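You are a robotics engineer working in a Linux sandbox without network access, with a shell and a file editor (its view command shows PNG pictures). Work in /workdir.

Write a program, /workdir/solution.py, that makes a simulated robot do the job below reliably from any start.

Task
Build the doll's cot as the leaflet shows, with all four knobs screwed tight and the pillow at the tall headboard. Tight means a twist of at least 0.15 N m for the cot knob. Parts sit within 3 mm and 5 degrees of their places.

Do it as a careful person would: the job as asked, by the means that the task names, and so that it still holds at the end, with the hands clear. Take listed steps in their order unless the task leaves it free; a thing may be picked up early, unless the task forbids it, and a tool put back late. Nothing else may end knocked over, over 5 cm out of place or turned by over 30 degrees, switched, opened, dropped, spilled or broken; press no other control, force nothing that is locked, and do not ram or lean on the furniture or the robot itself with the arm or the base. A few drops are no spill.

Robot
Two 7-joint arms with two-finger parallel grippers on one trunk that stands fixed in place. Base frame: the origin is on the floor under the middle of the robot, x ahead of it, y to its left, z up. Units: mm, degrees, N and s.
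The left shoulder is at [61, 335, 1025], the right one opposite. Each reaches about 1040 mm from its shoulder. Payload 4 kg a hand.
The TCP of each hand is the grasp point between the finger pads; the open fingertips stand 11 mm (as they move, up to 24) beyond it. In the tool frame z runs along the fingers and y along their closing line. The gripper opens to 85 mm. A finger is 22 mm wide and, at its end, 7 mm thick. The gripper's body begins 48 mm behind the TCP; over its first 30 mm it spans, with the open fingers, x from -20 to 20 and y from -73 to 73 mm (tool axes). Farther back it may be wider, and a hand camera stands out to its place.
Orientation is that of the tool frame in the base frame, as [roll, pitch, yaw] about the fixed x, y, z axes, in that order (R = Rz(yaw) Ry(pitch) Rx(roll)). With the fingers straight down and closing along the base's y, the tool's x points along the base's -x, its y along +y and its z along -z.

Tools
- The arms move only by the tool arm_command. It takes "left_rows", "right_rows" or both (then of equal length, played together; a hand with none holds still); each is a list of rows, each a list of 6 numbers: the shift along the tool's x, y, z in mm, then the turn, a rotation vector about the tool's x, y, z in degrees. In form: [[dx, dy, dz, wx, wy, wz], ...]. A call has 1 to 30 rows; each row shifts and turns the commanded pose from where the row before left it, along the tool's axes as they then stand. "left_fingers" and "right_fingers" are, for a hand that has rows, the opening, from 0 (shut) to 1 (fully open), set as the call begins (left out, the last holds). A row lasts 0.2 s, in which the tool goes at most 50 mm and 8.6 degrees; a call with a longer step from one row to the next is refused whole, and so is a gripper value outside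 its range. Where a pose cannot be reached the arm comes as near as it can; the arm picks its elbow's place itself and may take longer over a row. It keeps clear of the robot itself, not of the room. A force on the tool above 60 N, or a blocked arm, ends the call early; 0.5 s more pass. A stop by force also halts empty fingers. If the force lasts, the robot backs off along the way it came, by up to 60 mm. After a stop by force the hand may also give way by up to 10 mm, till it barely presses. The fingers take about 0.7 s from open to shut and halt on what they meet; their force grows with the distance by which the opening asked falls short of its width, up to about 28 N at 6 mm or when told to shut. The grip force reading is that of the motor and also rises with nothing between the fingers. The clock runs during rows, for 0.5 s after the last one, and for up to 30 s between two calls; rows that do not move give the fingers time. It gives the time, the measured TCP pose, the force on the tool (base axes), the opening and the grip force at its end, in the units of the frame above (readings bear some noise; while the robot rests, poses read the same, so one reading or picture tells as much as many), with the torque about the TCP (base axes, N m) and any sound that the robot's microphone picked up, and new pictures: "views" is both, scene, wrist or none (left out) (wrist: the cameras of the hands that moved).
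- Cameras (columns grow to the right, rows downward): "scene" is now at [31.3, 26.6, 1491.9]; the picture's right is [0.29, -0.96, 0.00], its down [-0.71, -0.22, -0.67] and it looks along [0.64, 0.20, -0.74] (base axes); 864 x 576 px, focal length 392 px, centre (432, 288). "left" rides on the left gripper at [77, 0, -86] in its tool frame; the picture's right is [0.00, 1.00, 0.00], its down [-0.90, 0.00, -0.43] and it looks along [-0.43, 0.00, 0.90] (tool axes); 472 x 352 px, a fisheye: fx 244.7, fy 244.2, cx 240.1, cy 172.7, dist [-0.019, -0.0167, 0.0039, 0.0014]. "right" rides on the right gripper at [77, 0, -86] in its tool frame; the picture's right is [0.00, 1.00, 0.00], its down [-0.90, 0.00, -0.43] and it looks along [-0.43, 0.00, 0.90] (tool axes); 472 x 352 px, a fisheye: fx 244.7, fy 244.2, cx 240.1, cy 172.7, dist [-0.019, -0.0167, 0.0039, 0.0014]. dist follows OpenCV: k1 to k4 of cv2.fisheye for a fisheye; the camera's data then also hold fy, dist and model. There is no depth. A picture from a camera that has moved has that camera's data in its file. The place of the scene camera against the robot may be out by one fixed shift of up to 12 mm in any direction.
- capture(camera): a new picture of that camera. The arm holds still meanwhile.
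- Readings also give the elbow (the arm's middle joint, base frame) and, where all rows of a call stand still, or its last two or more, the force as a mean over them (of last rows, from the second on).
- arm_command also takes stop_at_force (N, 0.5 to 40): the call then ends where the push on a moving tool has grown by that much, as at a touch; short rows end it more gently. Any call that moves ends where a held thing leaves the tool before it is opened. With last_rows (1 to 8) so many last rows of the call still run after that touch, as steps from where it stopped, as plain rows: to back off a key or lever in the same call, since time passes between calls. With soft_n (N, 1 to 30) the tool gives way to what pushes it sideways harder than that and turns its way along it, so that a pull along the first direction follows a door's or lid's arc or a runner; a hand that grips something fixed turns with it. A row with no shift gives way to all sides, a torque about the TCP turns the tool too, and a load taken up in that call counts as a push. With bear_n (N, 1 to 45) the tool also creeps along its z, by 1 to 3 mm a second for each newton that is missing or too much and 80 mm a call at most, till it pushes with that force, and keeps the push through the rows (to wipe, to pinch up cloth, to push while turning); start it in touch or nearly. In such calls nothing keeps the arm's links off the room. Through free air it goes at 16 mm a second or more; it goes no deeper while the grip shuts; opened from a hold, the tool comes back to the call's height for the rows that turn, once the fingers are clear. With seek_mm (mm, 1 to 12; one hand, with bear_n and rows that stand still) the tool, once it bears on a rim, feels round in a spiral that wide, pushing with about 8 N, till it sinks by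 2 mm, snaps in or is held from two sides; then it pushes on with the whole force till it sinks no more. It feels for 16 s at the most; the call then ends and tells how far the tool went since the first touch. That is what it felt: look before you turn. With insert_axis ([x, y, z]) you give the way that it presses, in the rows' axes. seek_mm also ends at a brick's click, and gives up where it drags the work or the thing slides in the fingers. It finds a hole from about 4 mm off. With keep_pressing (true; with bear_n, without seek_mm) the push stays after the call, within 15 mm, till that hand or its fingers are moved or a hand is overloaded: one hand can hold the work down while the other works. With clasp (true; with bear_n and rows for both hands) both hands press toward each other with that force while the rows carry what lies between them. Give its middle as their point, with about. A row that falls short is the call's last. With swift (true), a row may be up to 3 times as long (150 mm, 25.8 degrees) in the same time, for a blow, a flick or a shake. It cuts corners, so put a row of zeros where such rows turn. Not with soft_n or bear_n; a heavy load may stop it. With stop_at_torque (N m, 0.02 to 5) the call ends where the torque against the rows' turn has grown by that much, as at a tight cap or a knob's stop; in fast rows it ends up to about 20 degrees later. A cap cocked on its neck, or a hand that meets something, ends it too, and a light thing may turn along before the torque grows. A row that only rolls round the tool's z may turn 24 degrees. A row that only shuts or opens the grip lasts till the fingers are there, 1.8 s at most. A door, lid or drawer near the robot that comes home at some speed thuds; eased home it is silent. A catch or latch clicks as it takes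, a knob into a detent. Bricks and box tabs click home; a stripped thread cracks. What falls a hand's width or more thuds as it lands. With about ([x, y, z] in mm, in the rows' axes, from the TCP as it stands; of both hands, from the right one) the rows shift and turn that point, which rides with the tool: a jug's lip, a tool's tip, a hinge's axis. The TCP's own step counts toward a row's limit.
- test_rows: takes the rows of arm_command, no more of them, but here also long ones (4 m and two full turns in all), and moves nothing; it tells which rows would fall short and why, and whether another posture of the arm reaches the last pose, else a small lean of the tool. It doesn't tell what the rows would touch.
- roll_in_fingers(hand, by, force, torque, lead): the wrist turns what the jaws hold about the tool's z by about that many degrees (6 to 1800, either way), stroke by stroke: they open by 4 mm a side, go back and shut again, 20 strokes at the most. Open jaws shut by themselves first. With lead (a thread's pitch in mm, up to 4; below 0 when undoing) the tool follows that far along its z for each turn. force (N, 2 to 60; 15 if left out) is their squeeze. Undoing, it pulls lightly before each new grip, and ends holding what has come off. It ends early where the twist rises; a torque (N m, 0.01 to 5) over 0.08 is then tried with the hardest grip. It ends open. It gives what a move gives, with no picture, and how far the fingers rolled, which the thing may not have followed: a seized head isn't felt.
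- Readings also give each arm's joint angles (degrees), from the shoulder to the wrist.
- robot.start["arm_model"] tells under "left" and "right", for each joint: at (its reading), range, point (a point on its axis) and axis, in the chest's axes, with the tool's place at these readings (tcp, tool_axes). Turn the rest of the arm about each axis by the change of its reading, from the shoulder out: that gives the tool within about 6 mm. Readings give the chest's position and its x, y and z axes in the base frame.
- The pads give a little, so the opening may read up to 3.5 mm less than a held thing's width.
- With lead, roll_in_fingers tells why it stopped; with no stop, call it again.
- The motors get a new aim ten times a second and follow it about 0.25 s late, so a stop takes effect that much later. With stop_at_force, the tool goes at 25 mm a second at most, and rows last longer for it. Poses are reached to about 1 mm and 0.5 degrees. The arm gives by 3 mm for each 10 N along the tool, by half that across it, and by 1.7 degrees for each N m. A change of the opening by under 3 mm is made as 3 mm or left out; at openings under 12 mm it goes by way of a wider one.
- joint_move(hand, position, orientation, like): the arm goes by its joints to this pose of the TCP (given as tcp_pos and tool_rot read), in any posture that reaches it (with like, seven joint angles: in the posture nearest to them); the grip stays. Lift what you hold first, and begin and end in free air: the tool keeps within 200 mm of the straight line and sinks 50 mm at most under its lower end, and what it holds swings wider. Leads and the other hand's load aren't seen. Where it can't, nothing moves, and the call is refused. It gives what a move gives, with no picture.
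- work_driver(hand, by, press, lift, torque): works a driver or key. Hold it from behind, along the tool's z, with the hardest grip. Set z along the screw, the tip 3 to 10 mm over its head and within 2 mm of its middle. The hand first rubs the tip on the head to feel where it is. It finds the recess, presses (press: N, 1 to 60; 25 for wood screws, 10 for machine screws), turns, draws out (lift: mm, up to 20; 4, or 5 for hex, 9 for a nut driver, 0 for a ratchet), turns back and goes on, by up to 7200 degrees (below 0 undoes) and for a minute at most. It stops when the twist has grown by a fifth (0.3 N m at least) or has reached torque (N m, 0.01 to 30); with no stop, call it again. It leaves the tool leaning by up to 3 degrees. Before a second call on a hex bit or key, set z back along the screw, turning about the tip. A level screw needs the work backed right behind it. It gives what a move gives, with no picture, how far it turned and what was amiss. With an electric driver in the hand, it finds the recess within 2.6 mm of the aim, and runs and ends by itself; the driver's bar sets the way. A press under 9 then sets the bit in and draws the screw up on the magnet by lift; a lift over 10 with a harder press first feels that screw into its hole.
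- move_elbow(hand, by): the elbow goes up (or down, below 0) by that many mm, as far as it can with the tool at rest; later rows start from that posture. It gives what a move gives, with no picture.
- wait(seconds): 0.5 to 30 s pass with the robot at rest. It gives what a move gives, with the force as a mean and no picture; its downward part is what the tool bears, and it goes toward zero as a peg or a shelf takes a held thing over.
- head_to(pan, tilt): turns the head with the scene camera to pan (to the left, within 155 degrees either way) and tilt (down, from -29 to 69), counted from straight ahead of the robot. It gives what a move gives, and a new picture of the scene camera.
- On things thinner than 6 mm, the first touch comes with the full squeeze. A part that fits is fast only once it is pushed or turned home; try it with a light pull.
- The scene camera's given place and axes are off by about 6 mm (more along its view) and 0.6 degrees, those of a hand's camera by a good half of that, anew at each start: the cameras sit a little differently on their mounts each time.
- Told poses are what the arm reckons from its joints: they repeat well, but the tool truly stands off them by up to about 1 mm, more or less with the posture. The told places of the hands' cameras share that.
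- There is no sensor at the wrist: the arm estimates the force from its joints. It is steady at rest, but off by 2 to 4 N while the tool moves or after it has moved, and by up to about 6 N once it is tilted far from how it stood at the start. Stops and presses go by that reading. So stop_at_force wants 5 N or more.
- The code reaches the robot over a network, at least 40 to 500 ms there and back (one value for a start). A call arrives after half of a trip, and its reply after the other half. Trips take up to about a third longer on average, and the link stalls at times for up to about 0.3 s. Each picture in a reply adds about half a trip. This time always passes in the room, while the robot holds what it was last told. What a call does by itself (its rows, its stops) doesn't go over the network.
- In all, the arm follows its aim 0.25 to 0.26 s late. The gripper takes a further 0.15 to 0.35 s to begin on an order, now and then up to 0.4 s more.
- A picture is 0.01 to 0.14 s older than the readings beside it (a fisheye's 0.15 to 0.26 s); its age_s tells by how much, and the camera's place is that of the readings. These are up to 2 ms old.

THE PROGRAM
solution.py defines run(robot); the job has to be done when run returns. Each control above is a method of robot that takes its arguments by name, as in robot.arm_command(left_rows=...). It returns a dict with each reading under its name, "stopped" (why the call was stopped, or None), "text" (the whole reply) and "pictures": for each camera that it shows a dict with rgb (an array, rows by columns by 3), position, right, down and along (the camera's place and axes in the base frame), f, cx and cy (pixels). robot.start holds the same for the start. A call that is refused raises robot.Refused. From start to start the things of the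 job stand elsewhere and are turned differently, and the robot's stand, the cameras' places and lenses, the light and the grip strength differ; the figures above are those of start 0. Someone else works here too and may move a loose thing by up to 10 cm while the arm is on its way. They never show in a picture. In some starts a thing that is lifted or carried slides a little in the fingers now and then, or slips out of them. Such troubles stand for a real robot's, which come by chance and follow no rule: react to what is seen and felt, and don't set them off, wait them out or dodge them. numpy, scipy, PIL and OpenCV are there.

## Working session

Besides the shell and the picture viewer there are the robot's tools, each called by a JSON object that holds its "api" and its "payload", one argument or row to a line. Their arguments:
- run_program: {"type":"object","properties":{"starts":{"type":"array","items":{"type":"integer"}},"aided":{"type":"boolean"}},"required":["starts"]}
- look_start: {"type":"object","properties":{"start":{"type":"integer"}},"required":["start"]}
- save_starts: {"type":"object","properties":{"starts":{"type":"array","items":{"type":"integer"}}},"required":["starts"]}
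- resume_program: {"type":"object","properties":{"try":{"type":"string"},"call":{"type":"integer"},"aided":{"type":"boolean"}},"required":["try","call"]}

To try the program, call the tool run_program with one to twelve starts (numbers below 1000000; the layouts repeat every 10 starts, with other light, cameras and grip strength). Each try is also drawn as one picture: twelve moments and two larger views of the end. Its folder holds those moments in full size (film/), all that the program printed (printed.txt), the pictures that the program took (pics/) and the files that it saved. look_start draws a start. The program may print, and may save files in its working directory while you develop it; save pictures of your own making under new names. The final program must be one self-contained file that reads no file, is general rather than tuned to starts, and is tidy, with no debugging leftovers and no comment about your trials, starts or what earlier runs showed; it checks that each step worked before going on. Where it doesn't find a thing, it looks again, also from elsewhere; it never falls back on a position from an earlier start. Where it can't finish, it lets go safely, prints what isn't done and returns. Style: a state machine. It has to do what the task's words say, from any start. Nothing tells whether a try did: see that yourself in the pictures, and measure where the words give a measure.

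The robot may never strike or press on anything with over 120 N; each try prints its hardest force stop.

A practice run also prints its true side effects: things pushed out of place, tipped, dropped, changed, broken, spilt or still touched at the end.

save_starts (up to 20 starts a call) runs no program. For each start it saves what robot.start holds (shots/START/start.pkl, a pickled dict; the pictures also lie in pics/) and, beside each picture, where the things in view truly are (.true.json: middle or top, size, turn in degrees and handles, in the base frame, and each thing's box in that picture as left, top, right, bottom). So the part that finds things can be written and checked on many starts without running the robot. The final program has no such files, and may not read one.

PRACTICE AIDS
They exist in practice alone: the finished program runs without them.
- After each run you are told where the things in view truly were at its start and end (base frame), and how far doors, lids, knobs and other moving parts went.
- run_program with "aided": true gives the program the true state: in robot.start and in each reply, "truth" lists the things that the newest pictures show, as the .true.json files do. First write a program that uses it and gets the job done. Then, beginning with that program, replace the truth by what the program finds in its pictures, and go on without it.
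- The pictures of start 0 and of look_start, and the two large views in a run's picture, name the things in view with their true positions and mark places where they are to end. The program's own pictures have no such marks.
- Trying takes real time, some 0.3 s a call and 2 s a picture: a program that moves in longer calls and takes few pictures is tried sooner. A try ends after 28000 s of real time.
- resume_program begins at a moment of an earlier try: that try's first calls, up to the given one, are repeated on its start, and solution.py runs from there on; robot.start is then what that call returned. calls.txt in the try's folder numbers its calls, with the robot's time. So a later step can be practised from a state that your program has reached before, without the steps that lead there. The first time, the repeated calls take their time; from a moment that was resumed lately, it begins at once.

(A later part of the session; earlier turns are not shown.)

```bash
cd /workdir && cat src/20_vision.py src/30_arm.py
```

```text
# ---------------------------------------------------------------- seeing

# For each colour: weights on red, green and blue (each over the table's) and the least step in hue that is an edge.
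TINTS = {"white": ((0.55, -1, 0.45), 0.06), "pink": ((1, -1, 0), 0.2), "yellow": ((1, 0, -1), 0.15),
         "brown": ((1, -1, 0), 0.15), "wood": ((1, 0, -1), 0.15), "black": ((0, -1, 0), 0.2)}
CELL = 2.0


class View:
    """One picture and the pose of the camera that took it."""

    def __init__(self, picture, pose):
        self.rgb, self.pose = np.asarray(picture["rgb"]), pose
        self.focal = np.array([picture["f"], picture["fy"]], float)
        self.centre = np.array([picture["cx"], picture["cy"]], float)
        self.dist = picture["dist"]

    @property
    def eye(self):
        return at(self.pose)

    def within(self, T):
        """The same picture, with the camera's pose given in the frame T."""
        other = copy(self)
        other.pose = inv(T) @ self.pose
        return other

    def bulge(self, t):
        return 1 + sum(k * t ** (2 * i + 2) for i, k in enumerate(self.dist))

    def project(self, points):
        q = (np.asarray(points, float) - self.eye) @ self.pose[:3, :3]
        r = norm(q[..., :2]) + 1e-9
        t = np.minimum(np.arctan2(r, q[..., 2]), 1.5)
        return q[..., :2] * (t * self.bulge(t) / r)[..., None] * self.focal + self.centre

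    def ray(self, pixels):
        m = (np.asarray(pixels, float) - self.centre) / self.focal
        t = r = norm(m)[..., None] + 1e-9
        for _ in range(8):
            t = r / self.bulge(t)
        return np.concatenate([m * np.sin(t) / r, np.cos(t)], -1) @ self.pose[:3, :3].T

    def hit(self, pixels, z):
        ray = self.ray(pixels)
        return self.eye + ray * (z - self.eye[2]) / ray[..., 2:]

    def sample(self, image, points):
        uv = self.project(points).astype(np.float32)
        grid = uv.reshape(-1, uv.shape[-2], 2)
        return cv2.remap(image.astype(np.float32), grid, None, cv2.INTER_LINEAR).reshape(uv.shape[:-1] + image.shape[2:])

    @cached_property
    def levels(self):
        """Each channel over that of the green table, which takes out the light and the colour cast."""
        soft = cv2.blur(self.rgb.astype(np.float32), (5, 5))
        red, green, blue = np.moveaxis(soft, 2, 0)
        table = (green > 1.02 * red) & (green > 1.1 * blue) & (green > 70) & (green < 250)
        if table.sum() < 300:
            raise Trouble("the table is not in view")
        return (self.rgb + np.float32(1)) / np.median(soft[table], axis=0)

    @cached_property
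    def masks(self):
        red, green, blue = np.moveaxis(np.log(cv2.GaussianBlur(self.levels, (0, 0), 0.8)), 2, 0)
        a, b = red - green, blue - green
        dark = (np.maximum(red, green) < -0.8).astype(np.uint8)
        dark = cv2.morphologyEx(dark, cv2.MORPH_OPEN, np.ones((7, 7), np.uint8))
        return {"clear": cv2.dilate(dark, np.ones((7, 7), np.uint8)) == 0,
                "table": np.hypot(a, b) < 0.09,
                "white": (a + b > 0.15) & (b > 0) & (a < 0.33) & (green > -0.25),
                "blue": (b - a > 0.12) & (b > 0.15) & (green > -0.1),
                "pink": (a > 0.36) & (b > 0.08),
                "yellow": (a - b > 0.22) & (a < 0.32) & (green > -0.05),
                "brown": (a > 0.2) & (a - b > 0.3) & (green < 0.05)}

    @cached_property
    def spots(self):
        """The middles of small dark holes in bright faces."""
        grey = self.levels.mean(2)
        face = cv2.morphologyEx(grey, cv2.MORPH_CLOSE, cv2.getStructuringElement(cv2.MORPH_ELLIPSE, (21, 21)))
        depth = 1 - grey / face
        count, labels, boxes, _ = cv2.connectedComponentsWithStats(((depth > 0.33) & (face > 0.85)).astype(np.uint8))
        found = [(-99.0, -99.0)]
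        for i in range(1, count):
            x, y, w, h, area = boxes[i]
            if area < 4 or max(w, h) > 19 or area < 0.5 * w * h or min(x, y) < 1:
                continue
            box = np.s_[y - 1:y + h + 1, x - 1:x + w + 1]
            weight = cv2.dilate((labels[box] == i).astype(np.uint8), np.ones((3, 3), np.uint8))
            m = cv2.moments(weight * np.clip(depth[box] - 0.1, 0, 0.35))
            found.append((x - 1 + m["m10"] / m["m00"], y - 1 + m["m01"] / m["m00"]))
        return np.array(found)

    def holes(self, points, reach):
        """For holes expected at these points: which are seen within reach, and at what pixels."""
        gaps = norm(self.project(points)[:, None] - self.spots)
        return gaps.min(1) < reach * self.focal[0] / norm(points - self.eye), self.spots[gaps.argmin(1)]

    def steps(self, colour, points, ways, outs, reach):
        """How far along outs the colour ends (NaN where it does not), and which points can be seen at all.

        The step in hue, which shading leaves alone, picks the edge; the step in tint places it exactly.
        """
        weights, least = TINTS[colour]
        pixel = np.median(norm(points - self.eye)) / self.focal[0]
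        s = np.arange(-np.ceil(2 * reach / pixel) - 5, np.ceil(2 * reach / pixel) + 6) * pixel / 2
        lines = points[:, None] + outs[:, None] * s[:, None]
        clear = self.sample(self.masks["clear"] | (colour == "black"), lines)[:, 4:-4] > 0.99
        levels = np.mean([self.sample(self.levels, lines + k * ways[:, None]) for k in (-1.5, 0, 1.5)], axis=0)
        tint = levels @ weights
        hue = tint if colour == "black" else tint / np.maximum(levels.mean(2), 0.3)
        total = np.cumsum(np.pad([hue, tint], ((0, 0), (0, 0), (1, 0))), axis=2)
        hue, tint = ((total[..., 4:-5] - total[..., :-9]) - (total[..., 9:] - total[..., 5:-4])) / 4
        s, rows = s[4:-4], np.arange(len(points))
        rough = (hue * clear * (1 - 0.4 * (s / s[-1]) ** 2)).argmax(1)
        best = np.where(np.abs(np.arange(len(s)) - rough[:, None]) < 3, tint, -9)[:, 1:-1].argmax(1) + 1
        before, peak, after = (tint[rows, best + k] for k in (-1, 0, 1))
        bend = np.minimum(before - 2 * peak + after, -1e-6)
        offset = s[best] + np.clip((before - after) / (2 * bend), -1, 1) * pixel / 2
        found = (hue[rows, rough] > least) & clear[rows, best]
        before_floor = self.sample(self.masks["brown"], points + 4 * pixel * outs) > 0.5
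        return np.where(found, offset, np.nan), clear[:, len(s) // 2] & (found | ~before_floor | (colour != "white"))

    def plan(self, image, low, high, z):
        """The image as seen from straight above, on the level z: rows run along x, columns along y."""
        x, y = np.meshgrid(np.arange(low[0], high[0], CELL), np.arange(low[1], high[1], CELL), indexing="ij")
        return self.sample(image, np.stack([x, y, 0 * x + z], -1))

    def search(self, part, low, high, z, count=1):
        """The best matches of the part's plan with its middle between low and high, as (score, pose)."""
        half = int(max(norm(p).max() for p in part.plan) / CELL) + 8
        low, high = np.subtract(low, half * CELL), np.add(high, (half + 1) * CELL)
        plan = self.plan(np.where(self.masks[part.colour], 1.0, -1.0) * self.masks["clear"], low, high, z)
        yaws = np.arange(0, part.period, 3.0 if part is RAIL else 6.0)
        scores = []
        for yaw in yaws:
            inside = drawn(part, yaw, half)
            gap = cv2.distanceTransform(1 - inside, cv2.DIST_L2, 3) * CELL
            ring = (gap > 5) & (gap < 13)
            scores.append(cv2.matchTemplate(plan, np.float32(inside / inside.sum() - ring / ring.sum()) / 2, cv2.TM_CCORR))
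        best, which = np.max(scores, axis=0), np.argmax(scores, axis=0)
        found = []
        for _ in range(count):
            i, j = np.unravel_index(best.argmax(), best.shape)
            yaw = yaws[which[i, j]]
            found.append((best[i, j], flat(*(low + CELL * (np.array([i, j]) + half)), z, yaw)))
            taken = cv2.dilate(drawn(part, yaw, half), np.ones((7, 7), np.uint8))
            wide = np.pad(best, half)
            wide[i:i + 2 * half + 1, j:j + 2 * half + 1][taken > 0] = -1
            best = wide[half:-half, half:-half]
        return found


def drawn(part, yaw, half):
    image = np.zeros((2 * half + 1, 2 * half + 1), np.uint8)
    for polygon in part.plan:
        cells = polygon @ turn(z=yaw)[:2, :2].T / CELL + half
        cv2.fillPoly(image, [np.int32(cells[:, ::-1] * 16)], 1, shift=4)
    return image


def fit(views, part, pose, free=(0, 1, 5), around=(), reaches=(8, 5, 3, 2, 2)):
    """Moves the pose, along the free ones of its own six ways, till the part's outline and holes meet the pictures.

    around are other solids, which may hide it. Gives the pose and the share of the outline in view that lies on an edge.
    """
    free, support = list(free), 0.0
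    alike = [solid for solid in around if solid.colour in (part.colour, "blue" if part.colour == "white" else None)]
    for reach in reaches:
        rows, visible = [np.zeros((0, 8))], 0
        for view in views:
            R, eye = pose[:3, :3], place(inv(pose), view.eye)
            p, way, out = part.outline(eye)
            shown = np.isinf(first_hit(alike, view.eye, place(pose, p + 3 * out)))
            for side in (-2, 2):
                shown &= first_hit(around, view.eye, place(pose, p + side * out)) > 0.98
            if shown.any():
                p, way, out = p[shown], way[shown], out[shown]
                gap, clear = view.steps(part.colour, place(pose, p), way @ R.T, out @ R.T, reach)
                visible += clear.sum()
                rows.append(np.c_[p, out, gap, 0.3 + 0.4 * norm(p - eye) / view.focal[0]][~np.isnan(gap)])
            if len(part.holes):
                seen, spots = view.holes(place(pose, part.holes), reach)
                for hole, ray in zip(part.holes[seen], view.ray(spots[seen]) @ R):
                    rows.append([[*hole, *a, a @ (eye - hole), 0.25] for a in aimed(hole, ray, (1, 0.3, 0.2))[:3, :2].T])
                    visible += 2
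        rows = np.vstack(rows)
        if len(rows) < 8:
            return pose, 0.0
        p, out, gap, noise = rows[:, :3], rows[:, 3:6], rows[:, 6], rows[:, 7]
        A = np.c_[out, np.radians(np.cross(p, out))][:, free]
        step = np.zeros(6)
        for spread in (reach, reach / 2, 1, 1):
            miss = (gap - A @ step[free]) / noise
            weight = 1 / noise ** 2 / (1 + (miss / max(spread, 1)) ** 2)
            step[free] = np.linalg.solve(A.T * weight @ A + 0.01 * np.eye(len(free)), A.T * weight @ gap)
        pose = pose @ twist(step)
        support = (np.abs(gap - A @ step[free]) < 0.5 + 2 * noise).sum() / max(visible, 12)
    return pose, support


# ---------------------------------------------------------------- moving

STILL = [[0.0] * 6]
MOUNT = aimed((77, 0, -86), (-0.43, 0, 0.9028), (0, 1, 0))   # the hand's camera, in the tool's frame
SIGHT = np.array([-sin(10), 0.0, cos(10)])   # the middle of what the fingers leave free of its picture
TIP = 23.5                              # shut fingertips, beyond the TCP
UPPER_ARM, FOREARM, HAND = 420.8, 314.4, 309.3
MIRROR = np.diag([1.0, -1.0, 1.0, 1.0])


class Link:
    """The robot, with its newest readings."""

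    def __init__(self, robot):
        self.robot, self.readings = robot, robot.start

    def call(self, name, **arguments):
        try:
            reply = getattr(self.robot, name)(**arguments)
        except self.robot.Refused as why:
            raise Trouble(f"{name} was refused: {why}")
        if "t" in reply:
            self.readings = reply
        return reply


class Arm:
    def __init__(self, link, side):
        self.link, self.side = link, side
        self.sign = 1 if side == "left" else -1
        self.shoulder = np.array([60.0, 330.0 * self.sign, 1025.0])
        self.mount = MOUNT
        self.load = self.held = None   # the part in the fingers, and its pose in the tool's frame
        self.width = 0.0               # the opening that it was gripped with

    def read(self, name):
        return self.link.readings[f"{self.side}_{name}"]

    @property
    def pose(self):
        return frame(self.read("tcp_pos"), Rotation.from_euler("xyz", self.read("tool_rot"), degrees=True).as_matrix())

    @property
    def opening(self):
        return self.read("opening")

    def stretch(self, T):
        return norm(place(T, [0, 0, -HAND]) - self.shoulder)

    def joints(self, T):
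        """The joint angles for this pose with the elbow up."""
        wrist = place(T, [0, 0, -HAND]) - self.shoulder
        if self.sign < 0:
            T, wrist = MIRROR @ T @ MIRROR, wrist * [1, -1, 1]
        way, span = unit(wrist), np.clip(norm(wrist), 240, 734)
        near = (UPPER_ARM ** 2 - FOREARM ** 2 + span ** 2) / (2 * span)
        upper = way * near + unit(UP - way * way[2]) * np.sqrt(UPPER_ARM ** 2 - near ** 2)
        fore = unit(way * span - upper)
        hinge, bend = unit(np.cross(UP, way)), np.cross(fore, T[:3, 2])
        return [-heading(way), angle(UP, upper), 0.0, angle(upper, fore),
                heading([bend @ hinge, bend @ np.cross(fore, hinge)]), angle(fore, T[:3, 2]),
                heading([-bend @ T[:3, 1], -bend @ T[:3, 0]])]

    def reaches(self, T, span=695):
        joints = self.joints(T)
        return self.stretch(T) < span and 12 < joints[5] < 108 and abs(joints[6]) < 165

    def rows(self, rows, fingers=None, **options):
        """Plays the rows; gives why they were stopped, if they were."""
        if fingers is not None:
            options[f"{self.side}_fingers"] = float(np.clip(fingers / 85, 0, 1))
        for i in range(0, len(rows), 30):
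            options[f"{self.side}_rows"] = np.array(rows[i:i + 30], float).tolist()
            stopped = self.link.call("arm_command", **options)["stopped"]
            if stopped:
                return stopped

    def path(self, A, B, step=48.0):
        """Rows along the straight line from A to B; the hand rolls the way that its last joint allows."""
        swing = unit(np.cross(A[:3, 2], B[:3, 2])) * angle(A[:3, 2], B[:3, 2])
        roll = untwist(inv(turn(*swing) @ A) @ B)[5]

        def poses(n):
            return [frame(at(A) + k * (at(B) - at(A)), (turn(*swing * k) @ A @ turn(z=roll * k))[:3, :3])
                    for k in np.linspace(0, 1, n + 1)]

        if abs(roll) > 30:
            last = np.unwrap([self.read("joint angles")[6]] + [self.joints(T)[6] for T in poses(12)], period=360)[-1]
            if abs(last) > 185:
                roll -= 360 * np.sign(last) * self.sign
        line = poses(int(max(norm(at(B) - at(A)) / step, np.hypot(norm(swing), roll) / 8.4)) + 1)
        return [untwist(inv(a) @ b) for a, b in zip(line, line[1:])]

    def move(self, *poses, fingers=None, step=48.0, rest=0):
        """Through free air, by way of these poses."""
        rows, last = [], self.pose
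        for T in poses:
            rows += self.path(last, T, step) + STILL
            last = T
        stopped = self.rows(rows[:-1] + STILL * rest, fingers)
        if stopped:
            raise Trouble(f"the {self.side} hand was stopped: {stopped}")
        if norm(at(self.pose) - at(last)) > 20:
            raise Trouble(f"the {self.side} hand did not get there")

    def settle(self, T, within=0.4):
        """Comes to T as exactly as the joints' friction lets it."""
        for _ in range(5):
            miss = untwist(inv(self.pose) @ T)
            if norm(miss[:3]) < within and norm(miss[3:]) < 0.7 * within:
                break
            self.move(T if norm(miss[:3]) > 2 else self.pose @ twist(0.65 * miss), rest=1)

    def slide(self, way, step=48.0, **options):
        """Shifts the commanded pose by way, given in the base frame."""
        n = int(norm(np.asarray(way, float)) / step) + 1
        return self.rows([np.r_[np.asarray(way) @ self.pose[:3, :3] / n, 0, 0, 0]] * n, **options)

    def feel(self, way, force=8, step=4.0):
        """Goes that way till it touches; tells whether it did."""
        goal = at(self.pose) + way
        if self.slide(way, step, stop_at_force=force):
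            return True
        short = (goal - at(self.pose)) @ unit(way)
        if short > 2.5:
            self.slide(-short * unit(way))
        return short > 2.5

    def roll(self, by, fingers=None, push=0.0, step=20.0):
        """Rolls about the fingers' axis, once they have come to their opening."""
        n = int(np.ceil(abs(by) / step))
        stopped = self.rows(STILL * (0 if fingers is None else 4) + [[0, 0, push / n, 0, 0, by / n]] * n, fingers)
        if stopped:
            raise Trouble(f"the {self.side} hand was stopped: {stopped}")

    def grip(self, width):
        self.rows(STILL, width)

    def hold(self, part, held):
        self.load, self.held, self.width = part, held, self.opening

    def let_go(self, width):
        self.load = self.held = None
        self.grip(width)

    def carried(self, T):
        return self.load.placed(T @ self.held) if self.load else []

    def holds(self, width, slack=2.5):
        return abs(self.opening - width) < slack and self.read("grasp_force") > 10

    def swing(self, T):
        """By the joints to T, with the elbow up again."""
        self.link.call("joint_move", hand=self.side, position=at(T).tolist(), like=[float(j) for j in self.joints(T)],
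                       orientation=Rotation.from_matrix(T[:3, :3]).as_euler("xyz", degrees=True).tolist())

    def viewpoint(self, target, distance, yaw=0.0, least=0):
        """The most upright pose in reach from which the camera sees the target from that distance."""
        out = unit((np.asarray(target, float) - self.shoulder) * [1, 1, 0])
        for lean in range(least, 65, 5):
            T = aimed((0, 0, 0), out * sin(lean) - UP * cos(lean), (cos(yaw), sin(yaw), 0))
            T[:3, 3] = target - place(T, at(MOUNT) + distance * SIGHT)
            if self.stretch(T) < 680:
                break
        return T

    def view(self):
        reply = self.link.call("arm_command", views="wrist", **{f"{self.side}_rows": STILL})
        return View(reply["pictures"][self.side], self.pose @ self.mount)


def room(T, opening, points):
    """How far the hand at T stays from these points."""
    tip = TIP - 13 * (opening / 85) ** 2.5
    boxes = np.array([[-11, 11, opening / 2 + 11, tip - 38, tip], [-20, 20, opening / 2 + 30, tip - 55, tip - 30],
                      [-20, 20, 73, -90, tip - 55], [-45, 45, 45, -300, -78], [0, 110, 50, -140, -65]])
    x, y, z = place(inv(T), points).T[:, :, None]
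    outside = [np.maximum(boxes[:, 0] - x, x - boxes[:, 1]), np.abs(y) - boxes[:, 2],
               np.maximum(boxes[:, 3] - z, z - boxes[:, 4])]
    return norm(np.maximum(np.stack(outside, -1), 0)).min(initial=99.0)
```

```bash
cd /workdir && cat src/40_job.py
```

```text
# ---------------------------------------------------------------- finding and handling things

BENCH_LOW, BENCH_HIGH = (490, -230), (940, 680)   # where the kit is looked for
WIDTHS = {RAIL: 16.0, KNOB: 24.0, PILLOW: 44.0, FOOTBOARD: 16.0, HEADBOARD: 16.0}   # where they are gripped
CLEAR = 172.0   # nothing of the kit stands higher than this over the table
SPARE = 18.0   # the fingers open by this much more


class Bench:
    """The two arms and what is known of the things on the table."""

    def __init__(self, robot):
        self.link = Link(robot)
        self.left, self.right = Arm(self.link, "left"), Arm(self.link, "right")
        self.table = 740.0
        self.loose = {RAIL: [], KNOB: [], PILLOW: [], FOOTBOARD: [], HEADBOARD: []}
        self.rack = self.cot = None
        self.racked = list(RACK_HOLES)
        self.boards, self.spindles, self.rails, self.knobs = [], [], [], []

    def other(self, arm):
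        return self.right if arm is self.left else self.left

    def level(self, part):
        return self.table + part.height

    # ------------------------------------------------------------ getting about

    def home(self, arm):
        T = down((440, 470 if arm is self.left else -330, 1080))
        if norm(at(arm.pose) - at(T)) > 10:
            if arm.pose[2, 3] < self.table + 240:
                arm.move(self.raised(arm, shift(z=self.table + 250 - arm.pose[2, 3]) @ arm.pose))
            arm.swing(T)

    def raised(self, arm, T):
        """T lifted till the fingers and their load are over all that stands on the table, and drawn into reach."""
        low = min([T[2, 3] - TIP] + [solid.edges[:, 0, 2].min() for solid in arm.carried(T)])
        T = shift(z=max(0.0, self.table + CLEAR - low)) @ T
        while arm.stretch(T) > 715:
            T = shift(*3 * unit((arm.shoulder - at(T)) * [1, 1, 0])) @ T
        return T

    def travel(self, arm, T, fingers=None):
        """To T, over the top of all that stands on the table."""
        here = arm.pose
        if apart(here, T) < 12 and norm(untwist(inv(here) @ T)[3:]) < 10:
            arm.move(T, fingers=fingers)
        elif fingers is None or abs(fingers - arm.opening) < 3:
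            arm.move(self.raised(arm, here), self.raised(arm, T), T)
        else:
            arm.move(self.raised(arm, here))
            arm.move(self.raised(arm, T), T, fingers=fingers)

    def built(self):
        """The cot as far as it is built."""
        solids, taken = list(BASE.solids), list(self.spindles)
        holes = [(x, y, RAIL_TOP) for y in self.rails for x in SPINDLE_X]
        for board in self.boards:
            solids += board.placed(board.seat)
            taken += [(board.end * POST_X, y) for y in (-ROW_Y, ROW_Y)]
        for x, y in self.spindles:
            solids += SPINDLE.placed(shift(x, y))
        for y in self.rails:
            solids += RAIL.placed(shift(0, y, RAIL_TOP - RAIL.height))
        for x, y in self.knobs:
            solids += KNOB.placed(shift(x, y, RAIL_TOP + BALL_UP))
        cot = Part("cot", "white", solids, PLATE_TOP, holes + [hole for hole in BASE.holes if tuple(hole[:2]) not in taken])
        cot.plan = BASE.plan
        return cot

    def scene(self, but=None):
        """The solids of all that is known to be on the table, but for the thing at that pose."""
        things = [(part, T) for part, poses in self.loose.items() for T in poses]
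        if self.rack is not None:
            things += [(RACK, self.rack)] + [(SPINDLE, self.rack @ shift(*hole)) for hole in self.racked]
        if self.cot is not None:
            things.append((self.built(), self.cot))
        return [solid for part, T in things if T is not but for solid in part.placed(T)]

    # ------------------------------------------------------------ looking

    def spot(self, views, part, low=BENCH_LOW, high=BENCH_HIGH, count=1):
        """Up to count poses of this kind of part, the surest first."""
        found = []
        for view in views:
            for score, T in view.search(part, low, high, self.level(part), count + 1):
                if score > 0.45:
                    T, support = fit([view], part, T)
                    if support > 0.45:
                        found.append((score * min(support, 1), T))
        poses = []
        for _, T in sorted(found, key=lambda f: -f[0]):
            if all(np.abs(place(inv(P), at(T))[:2] / np.abs(part.plan[0]).max(0)).max() > 1.4 for P in poses):
                poses.append(T)
        return poses[:count]

    def look(self, arm, target, distance, yaw=0.0, lean=0, fingers=None):
        self.travel(arm, arm.viewpoint(np.r_[target[:2], self.table], distance, yaw, lean), fingers=fingers)
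        return arm.view()

    def find(self, arm, part, near, count=1):
        """Looks for the part round where it was last seen, from one side after another."""
        for yaw, reach in ((0, 130), (-70, 130), (70, 200), (0, 350)):
            view = self.look(arm, at(near), 280 + reach, yaw)
            found = self.spot([view], part, at(near)[:2] - reach, at(near)[:2] + reach, count)
            if found:
                return like(min(found, key=lambda T: apart(T, near)), near, part.period)
        raise Trouble(f"the {part.name} is not found")

    def find_cot(self, arm):
        cot, around = self.built(), self.scene(but=self.cot) + arm.carried(arm.pose)
        for yaw in (0, -70, 70):
            view = self.look(arm, at(self.cot), 420, yaw)
            rough = view.search(MATTRESS, at(self.cot)[:2] - 140, at(self.cot)[:2] + 140, self.level(MATTRESS))[0][1]
            guesses = [like(rough, self.cot, 180) @ shift(x, y, -MATTRESS_TOP) for x in (-24, -12, 0, 12, 24) for y in (-9, 0, 9)]
            T, support = max((fit([view], cot, T, around=around) for T in guesses + [self.cot]), key=lambda f: f[1])
            if support > 0.55:
                self.cot = T
                return
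        raise Trouble("the cot is not found")

    def check_cot(self, arm, view):
        """Measures the cot anew; tells whether it still stood where it was thought to."""
        T, support = fit([view], self.built(), self.cot, around=self.scene(but=self.cot) + arm.carried(arm.pose))
        if support < 0.5 or apart(T, self.cot) > 9:
            self.find_cot(arm)
            return False
        moved, self.cot = untwist(inv(self.cot) @ T), T
        return norm(moved[:2]) < 4 and abs(moved[5]) < 1.5

    def hover(self, arm, goal, fingers=None):
        """Brings the hand to a pose given in the cot's frame, and measures the cot from there."""
        for _ in range(4):
            self.travel(arm, self.cot @ goal, fingers)
            view = arm.view()
            if self.check_cot(arm, view):
                return view
        raise Trouble("the cot does not stay where it was seen")

    def in_hand(self, arm, view, free, **options):
        """Measures anew how the load sits in the hand; tells whether it was seen."""
        pose, support = fit([view], arm.load, arm.pose @ arm.held, free, self.scene(), **options)
        self.note(arm.load.name, 'in hand', untwist(inv(arm.pose @ arm.held) @ pose), round(support, 2))
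        if support > 0.4:
            arm.held = inv(arm.pose) @ pose
        return support > 0.4

    def free_spot(self, view, part, wish, margin):
        """The pose nearest to wish where the part would lie on bare table, with that margin round it."""
        half = int((norm(part.plan[0]).max() + margin) / CELL) + 2
        need = cv2.distanceTransform(1 - drawn(part, yaw_of(wish), half), cv2.DIST_L2, 3) * CELL <= margin
        low = at(wish)[:2] - 150 - half * CELL
        bare = view.plan(view.masks["table"] & view.masks["clear"], low, at(wish)[:2] + 150 + half * CELL, self.table)
        cells = np.argwhere(cv2.matchTemplate(1 - bare, np.float32(need), cv2.TM_CCORR) < 4)
        spots = low + CELL * (cells + half)
        for x, y in spots[np.argsort(norm(spots - at(wish)[:2]))][::5]:
            if self.left.stretch(down((x, y, self.table + 150))) < 690:
                return flat(x, y, self.level(part), yaw_of(wish))
        raise Trouble(f"there is no free place for the {part.name}")

    # ------------------------------------------------------------ taking and putting down

    def best_grasp(self, arm, part, pose, grasps):
        """Of (cost, tool pose in the part's frame), the one in reach that suits best and has room."""
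        points, best = np.vstack([solid.edges[:, 0] for solid in self.scene(but=pose)]), None
        points = points[norm(points - at(pose)) < 250]
        for cost, G in grasps:
            T = pose @ G
            if arm.reaches(T, 705) and arm.reaches(T @ shift(z=-60), 715):
                gap = min(room(T @ shift(z=-back), WIDTHS[part] + SPARE, points) for back in (0, 30))
                cost += 6 * max(0, 12 - gap) + 0.3 * max(0, arm.stretch(T) - 670) + abs(arm.joints(T)[6]) / 30
                if best is None or cost < best[0]:
                    best = cost, G

    def take(self, arm, part, index, grasps):
        """Takes a loose part off the table, after a last look from close by."""
        poses, width, opening = self.loose[part], WIDTHS[part], WIDTHS[part] + SPARE
        self.home(self.other(arm))
        for _ in range(4):
            G = self.best_grasp(arm, part, poses[index], grasps)
            if G is None:
                raise Trouble(f"the {part.name} is out of the {arm.side} hand's reach")
            self.travel(arm, poses[index] @ G @ shift(z=-55), fingers=opening)
            T, support = fit([arm.view()], part, poses[index], around=self.scene(but=poses[index]))
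            if support < 0.55 or apart(T, poses[index]) > 9:
                poses[index] = self.find(arm, part, poses[index])
                continue
            poses[index] = T
            break
        else:
            raise Trouble(f"the {part.name} does not stay where it was seen")
        goal = T @ G
        arm.move(goal @ shift(z=-28))
        arm.settle(goal @ shift(z=-28), 0.6)
        if arm.feel(at(goal) - at(arm.pose), 9) and norm(at(goal) - at(arm.pose)) > 2.5:
            arm.move(goal @ shift(z=-55))
            raise Trouble(f"the fingers met something over the {part.name}")
        arm.settle(goal, 0.7)
        arm.grip(0)
        if not arm.holds(width, 3 + width / 10):
            arm.grip(opening)
            arm.move(goal @ shift(z=-55))
            raise Trouble(f"the {part.name} is not between the fingers")
        poses.pop(index)
        arm.hold(part, inv(arm.pose) @ T)
        arm.held[1, 3] = inv(G)[1, 3]
        arm.move(shift(z=30) @ arm.pose, step=20)

    def put_down(self, arm, pose):
        part, goal = arm.load, pose @ inv(arm.held)
        self.travel(arm, shift(z=12) @ goal)
        arm.feel(at(goal) - at(arm.pose) - 0.5 * UP, 7, 2.0)
        arm.let_go(arm.opening + 16)
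        arm.move(goal @ shift(z=-50))
        self.loose[part].append(pose)
```

```bash
cd /workdir && sed -n 1,275p src/50_states.py
```

```text
# ---------------------------------------------------------------- the job

LEAN = 18.0   # the hand that sets a board leans by this in the board's plane, for reach
SEARCH = ((0, 0), (0, 0), (1.5, 0), (-1.5, 0), (0, 1.5), (0, -1.5))   # where a part that will not go in is tried
HEEL = 58.0   # from the hand's middle to that of the pillow that it pushes
STROKE = 60.0   # the fingers turn a knob by this much at a time, which keeps them off the headboard


def crown_grasp(board, depth):
    """The hand astride the board's crown, in the board's frame."""
    s = board.end
    return aimed((-3 * s, board.top - depth, 0), (s * sin(LEAN), -cos(LEAN), 0), (s, 0, 0))


def leg_grasps():
    """The fingers on either side of a lying board's leg, just short of the panel and of the table."""
    grasps = []
    for lean in (25, 15, 35, 5, 45):
        corner = 10.2 + max(0.0, 22 * sin(lean) - 10.5) * cos(lean) / sin(lean)
        way = np.array([0, sin(lean), -cos(lean)])
        for x in (-ROW_Y, ROW_Y):
            tip = np.array([x, corner - 11 * cos(lean), -6.5 + 11 * sin(lean)])
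            grasps.append((abs(lean - 23), aimed(tip - TIP * way, way, (0, 1, 0))))
    return grasps


def top_grasps(tip, yaws, leans=(0,)):
    """The hand from above with its fingertips at that height in the part's frame."""
    return [(abs(lean), flat(0, 0, tip + 11 * abs(sin(lean)), yaw) @ turn(y=-lean) @ down((0, 0, TIP)))
            for yaw in yaws for lean in leans]


GRASPS = {RAIL: top_grasps(-5, (0, 180)), KNOB: top_grasps(-10, range(0, 360, 15), (0, 10, 20)),
          PILLOW: top_grasps(-7, (0, 180), (0, 15)), FOOTBOARD: leg_grasps(), HEADBOARD: leg_grasps()}


class Job(Bench):
    """The state machine. Each state is a method; it names the next one, or leaves that to choose."""

    def __init__(self, robot):
        super().__init__(robot)
        self.state = "survey"
        self.troubles = Counter()
        self.unpressed = None   # a board that stands in its holes and is still to be pressed home
        self.stud = None        # where a knob stands that is still to be screwed down
        self.laid = False

    def step(self):
        self.state = getattr(self, self.state)() or "choose"

    def run(self):
        while self.state != "end":
            try:
                self.step()
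            except Trouble as trouble:
                self.note('TROUBLE', self.state, trouble)
                stage = tuple(self.undone())
                self.troubles[stage] += 1
                self.state = "recover" if self.troubles[stage] < 4 else "end"

    def undone(self):
        counts = (("boards", 2 - len(self.boards)), ("spindles", 8 - len(self.spindles)), ("rails", 2 - len(self.rails)),
                  ("knobs", 4 - len(self.knobs)), ("pillow", 1 - self.laid))
        return [f"{name} ({count})" for name, count in counts if count]

    def choose(self):
        """The next thing to do, in the leaflet's order."""
        load = self.left.load or self.right.load
        if self.rack is None:
            return "survey"
        if self.unpressed:
            return "press_board"
        if not self.boards and load in (RAIL, KNOB):
            return "park"
        if not self.boards and not load and (self.in_the_way(RAIL, 50) or self.in_the_way(KNOB, 25)):
            return "clear_way"
        if self.boards and not load and self.off_site():
            return "bring_near"
        if len(self.boards) < 2:
            return "set_board" if self.taker.load else "hand_over" if load else "fetch_board"
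        if len(self.spindles) < 8:
            return "set_spindle" if load else "fetch_spindle"
        if len(self.rails) < 2:
            return "set_rail" if load else "fetch_rail"
        if self.right.load:
            return "park"
        if len(self.knobs) < 4:
            return "screw" if self.stud else "set_knob" if load else "fetch_knob"
        if not self.laid:
            return "lay_pillow" if load else "nudge" if self.in_cot(self.loose[PILLOW][0]) else "fetch_pillow"
        return "finish"

    def recover(self):
        """Notes what has left the fingers, gets the hands clear and measures the cot anew."""
        for arm in (self.left, self.right):
            arm.rows(STILL * 4)
            if arm.load and not arm.holds(arm.width, 3):
                T = arm.pose @ arm.held
                self.note('LOST', arm.load.name, at(T))
                if arm.load is SPINDLE:
                    return "end"
                self.loose[arm.load].insert(0, flat(*at(T)[:2], self.level(arm.load), yaw_of(T)))
                arm.load = None
            if not arm.load:
                arm.grip(min(arm.opening + 14, 85))
                if arm.pose[2, 3] < self.table + 240:
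                    arm.move(arm.pose @ shift(z=-50))
        for arm in (self.left, self.right):
            if not arm.load:
                self.home(arm)
        if self.rack is not None and not self.right.load:
            self.find_cot(self.left)

    def finish(self):
        for arm in (self.left, self.right):
            self.home(arm)
        return "end"

    # ------------------------------------------------------------ before the first step

    def survey(self):
        for arm in (self.right, self.left):
            self.home(arm)
        views = [self.look(arm, (730, 200 + 190 * arm.sign), 520, 0, 25, 85) for arm in (self.right, self.left)]
        base = self.spot(views, BASE)
        if not base:
            raise Trouble("the base is not found")
        self.cot = base[0]
        tools = [view.pose @ inv(arm.mount) for view, arm in zip(views, (self.right, self.left))]
        heights = self.calibrate(self.left, ((300, 0, 10), (270, 80, 0), (270, -80, 0)))
        heights += self.calibrate(self.right, ((300, 0, 0), (300, 60, 0), (300, -50, 0)))
        self.table = np.median(heights) - PLATE_TOP
        self.cot[2, 3] = self.level(BASE)
        if not -110 < wrap(yaw_of(self.cot) - 135) < 90:
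            self.cot = self.cot @ turn(z=180)
        if wrap(yaw_of(self.cot) - 135) < -90:
            self.cot = self.cot @ turn(z=180)
        for view, tool, arm in zip(views, tools, (self.right, self.left)):
            view.pose = tool @ arm.mount
        for part, count in ((RAIL, 2), (KNOB, 4), (PILLOW, 1), (FOOTBOARD, 1), (HEADBOARD, 1)):
            self.loose[part] = self.spot(views, part, count=count)
            if len(self.loose[part]) < count:
                raise Trouble(f"a {part.name} is not found")
        rack = self.spot(views, RACK)
        if not rack:
            raise Trouble("the rack is not found")
        self.rack = rack[0]
        self.note(self.table, {p.name: [(*at(T)[:2].round().tolist(), round(yaw_of(T))) for T in v] for p, v in self.loose.items()}, at(self.rack), at(self.cot), yaw_of(self.cot))

    def calibrate(self, arm, stands):
        """Finds how the camera truly sits: its place by the open pads, its tilt by the level base."""
        self.home(self.other(arm))
        shots = [(self.look(arm, at(self.cot), *stand, fingers=85), arm.pose) for stand in stands]
        for _ in range(3):
            for view, _ in shots:
                view.pose = arm.mount
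            pads, support = fit([view for view, _ in shots], PADS, np.eye(4), (0, 1, 2, 5))
            mount, bases = inv(pads) @ arm.mount, []
            for view, tool in shots:
                view.pose = tool @ mount
                T, share = fit([view], BASE, self.cot, range(6), reaches=(12, 6, 3, 2, 2))
                if share > 0.7 and angle(T[:3, 2], UP) < 2.5:
                    bases.append((T, np.degrees(np.cross(T[:3, 2], UP)) @ view.pose[:3, :3]))
            if support < 0.5 or len(bases) < 2:
                raise Trouble(f"the {arm.side} camera could not be set")
            arm.mount = mount @ turn(*np.mean([tilt for _, tilt in bases], axis=0))
        self.note(arm.side, untwist(inv(MOUNT) @ arm.mount), [T[2, 3].round(1) for T, _ in bases])
        self.cot = flat(*at(bases[-1][0]), yaw_of(bases[-1][0]))
        return [T[2, 3] for T, _ in bases]

    def site(self):
        """Where the cot is built: the left hand reaches all of it upright, and the rack is clear of it."""
        return flat(615, min(265.0, self.rack[1, 3] - 240), self.level(BASE), 90)

    def drag_path(self):
        """Poses of the base on its way to the site: toward the robot first, so that it has room to turn."""
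        site, swing = self.site(), wrap(90 - yaw_of(self.cot))
        middle = at(site) + [np.clip(self.cot[0, 3] - site[0, 3], 0, abs(swing)), 0, 0]
        return ([flat(*p, yaw_of(self.cot)) for p in along(at(self.cot), middle, 8)]
                + [flat(*middle, a[0]) for a in along([yaw_of(self.cot)], [yaw_of(self.cot) + swing], 2.5)]
                + [flat(*p, 90) for p in along(middle, at(site), 8)] + [site])

    def in_the_way(self, part, margin):
        shape = np.c_[part.plan[0], np.zeros(len(part.plan[0]))] if part is not RAIL else part.holes
        path = self.drag_path()
        return [i for i, T in enumerate(self.loose[part])
                if min(norm(np.maximum(np.abs(place(inv(B) @ T, shape)[:, :2]) - [134, 78], 0)).min() for B in path) < margin]

    def off_site(self):
        miss = untwist(inv(self.site()) @ self.cot)
        slack = 1 if len(self.boards) < 2 else 3
        return norm(miss[:2]) > 14 * slack or abs(miss[5]) > 5 * slack

    def clear_way(self):
        """Picks up what lies where the cot is to be built."""
        part, blocking = next((part, blocking) for part, margin in ((RAIL, 50), (KNOB, 25))
                              for blocking in [self.in_the_way(part, margin)] if blocking)
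        self.ferry(part, blocking[0])

    def ferry(self, part, index):
        """Picks up a part that is to lie elsewhere, with a hand that reaches both places."""
        arm = self.right if part is not RAIL and self.best_grasp(self.right, part, self.loose[part][index], GRASPS[part]) is not None else self.left
        wish = flat(self.rack[0, 3] - 70, self.rack[1, 3] + 235, 0, 90) if part is RAIL else flat(560, 10, 0)
        self.home(self.other(arm))
        self.parking = self.free_spot(self.look(arm, at(wish) + [30, 0, 0], 380, 0, 15, 85), part, wish, 26)
        self.take(arm, part, index, GRASPS[part])

    def park(self):
        arm = self.left if self.left.load else self.right
        options = [self.parking @ turn(z=a) for a in np.arange(0, 360, max(arm.load.period, 15))]
        self.put_down(arm, min(options, key=lambda T: abs(arm.joints(T @ inv(arm.held))[6]) / 3 + arm.stretch(T @ inv(arm.held))))

    # ------------------------------------------------------------ step 2: the boards

    @property
    def board(self):
        return HEADBOARD if self.boards else FOOTBOARD

    @property
    def taker(self):
        return self.right if self.boards else self.left

    def fetch_board(self):
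        self.take(self.other(self.taker), self.board, 0, GRASPS[self.board])

    def hand_over(self):
        """The hand that has lifted the board by a leg gives it to the other, which takes it by the crown."""
        board, taker, giver = self.board, self.taker, self.other(self.taker)
        rise = 53 - angle(giver.held[:3, 2], -UP) / 2
        s = taker.sign
        station = aimed((640, -10 - 50 * s, self.table + 130), (0, -s * sin(rise), cos(rise)), (s, 0, 0))
        self.travel(giver, station @ inv(giver.held))
        if not self.in_hand(giver, giver.view(), range(6), reaches=(14, 8, 5, 3, 2, 2)):
            raise Trouble(f"the {board.name} is not seen in the hand")
        pose, G = giver.pose @ giver.held, crown_grasp(board, 22)
        taker.move(pose @ G @ shift(z=-130), pose @ G @ shift(z=-55), fingers=40)
        taker.settle(pose @ G @ shift(z=-55), 0.8)
        if taker.feel(at(pose @ G) - at(taker.pose), 9):
            raise Trouble(f"the {taker.side} hand met the {board.name}")
        taker.grip(0)
        if not taker.holds(8):
            raise Trouble(f"the {taker.side} hand has not got the {board.name}")
        taker.hold(board, inv(G))
        giver.let_go(36)
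        stand = aimed((0, 0, 0), (0, s * cos(68), -sin(68)), (0, s, 0))
        stand = shift(*place(pose, [0, 45, 0]) - 220 * stand[:3, 2]) @ stand @ turn(y=6) @ shift(*-at(MOUNT))
        giver.move(giver.pose @ shift(z=-60), stand)
        if not self.in_hand(taker, giver.view(), (0, 1, 5), reaches=(12, 8, 5, 3, 2, 2)):
            raise Trouble(f"the {board.name} is not seen in the hand")
        self.home(giver)
        taker.move(shift(z=70) @ taker.pose)

    def plug(self, arm, seat, rest, clear, slack, free):
        """Sets the load into its seat on the cot.

        It first stands the load at rest beside the seat, which tells how far it reaches from the fingers now.
        Then it comes down from clear over the seat, and has to get within slack of it.
        """
        name = arm.load.name
        for miss in SEARCH:
            self.hover(arm, shift(z=20) @ rest @ inv(arm.held))
            goal = self.cot @ rest @ inv(arm.held)
            arm.settle(shift(z=18) @ goal, 1.0)
            if not arm.feel(-35 * UP, 7, 2.0):
                raise Trouble(f"the {name} is not in the hand")
            self.note(name, 'slid', round(arm.pose[2, 3] - goal[2, 3], 1))
            arm.held = inv(arm.pose) @ shift(z=goal[2, 3] - arm.pose[2, 3]) @ arm.pose @ arm.held
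            view = arm.view()
            self.in_hand(arm, view, free)
            if self.check_cot(arm, view):
                goal = self.cot @ shift(*miss) @ seat @ inv(arm.held)
                arm.move(shift(z=goal[2, 3] + clear - arm.pose[2, 3]) @ arm.pose, shift(z=clear) @ goal)
                arm.settle(shift(z=clear) @ goal)
```

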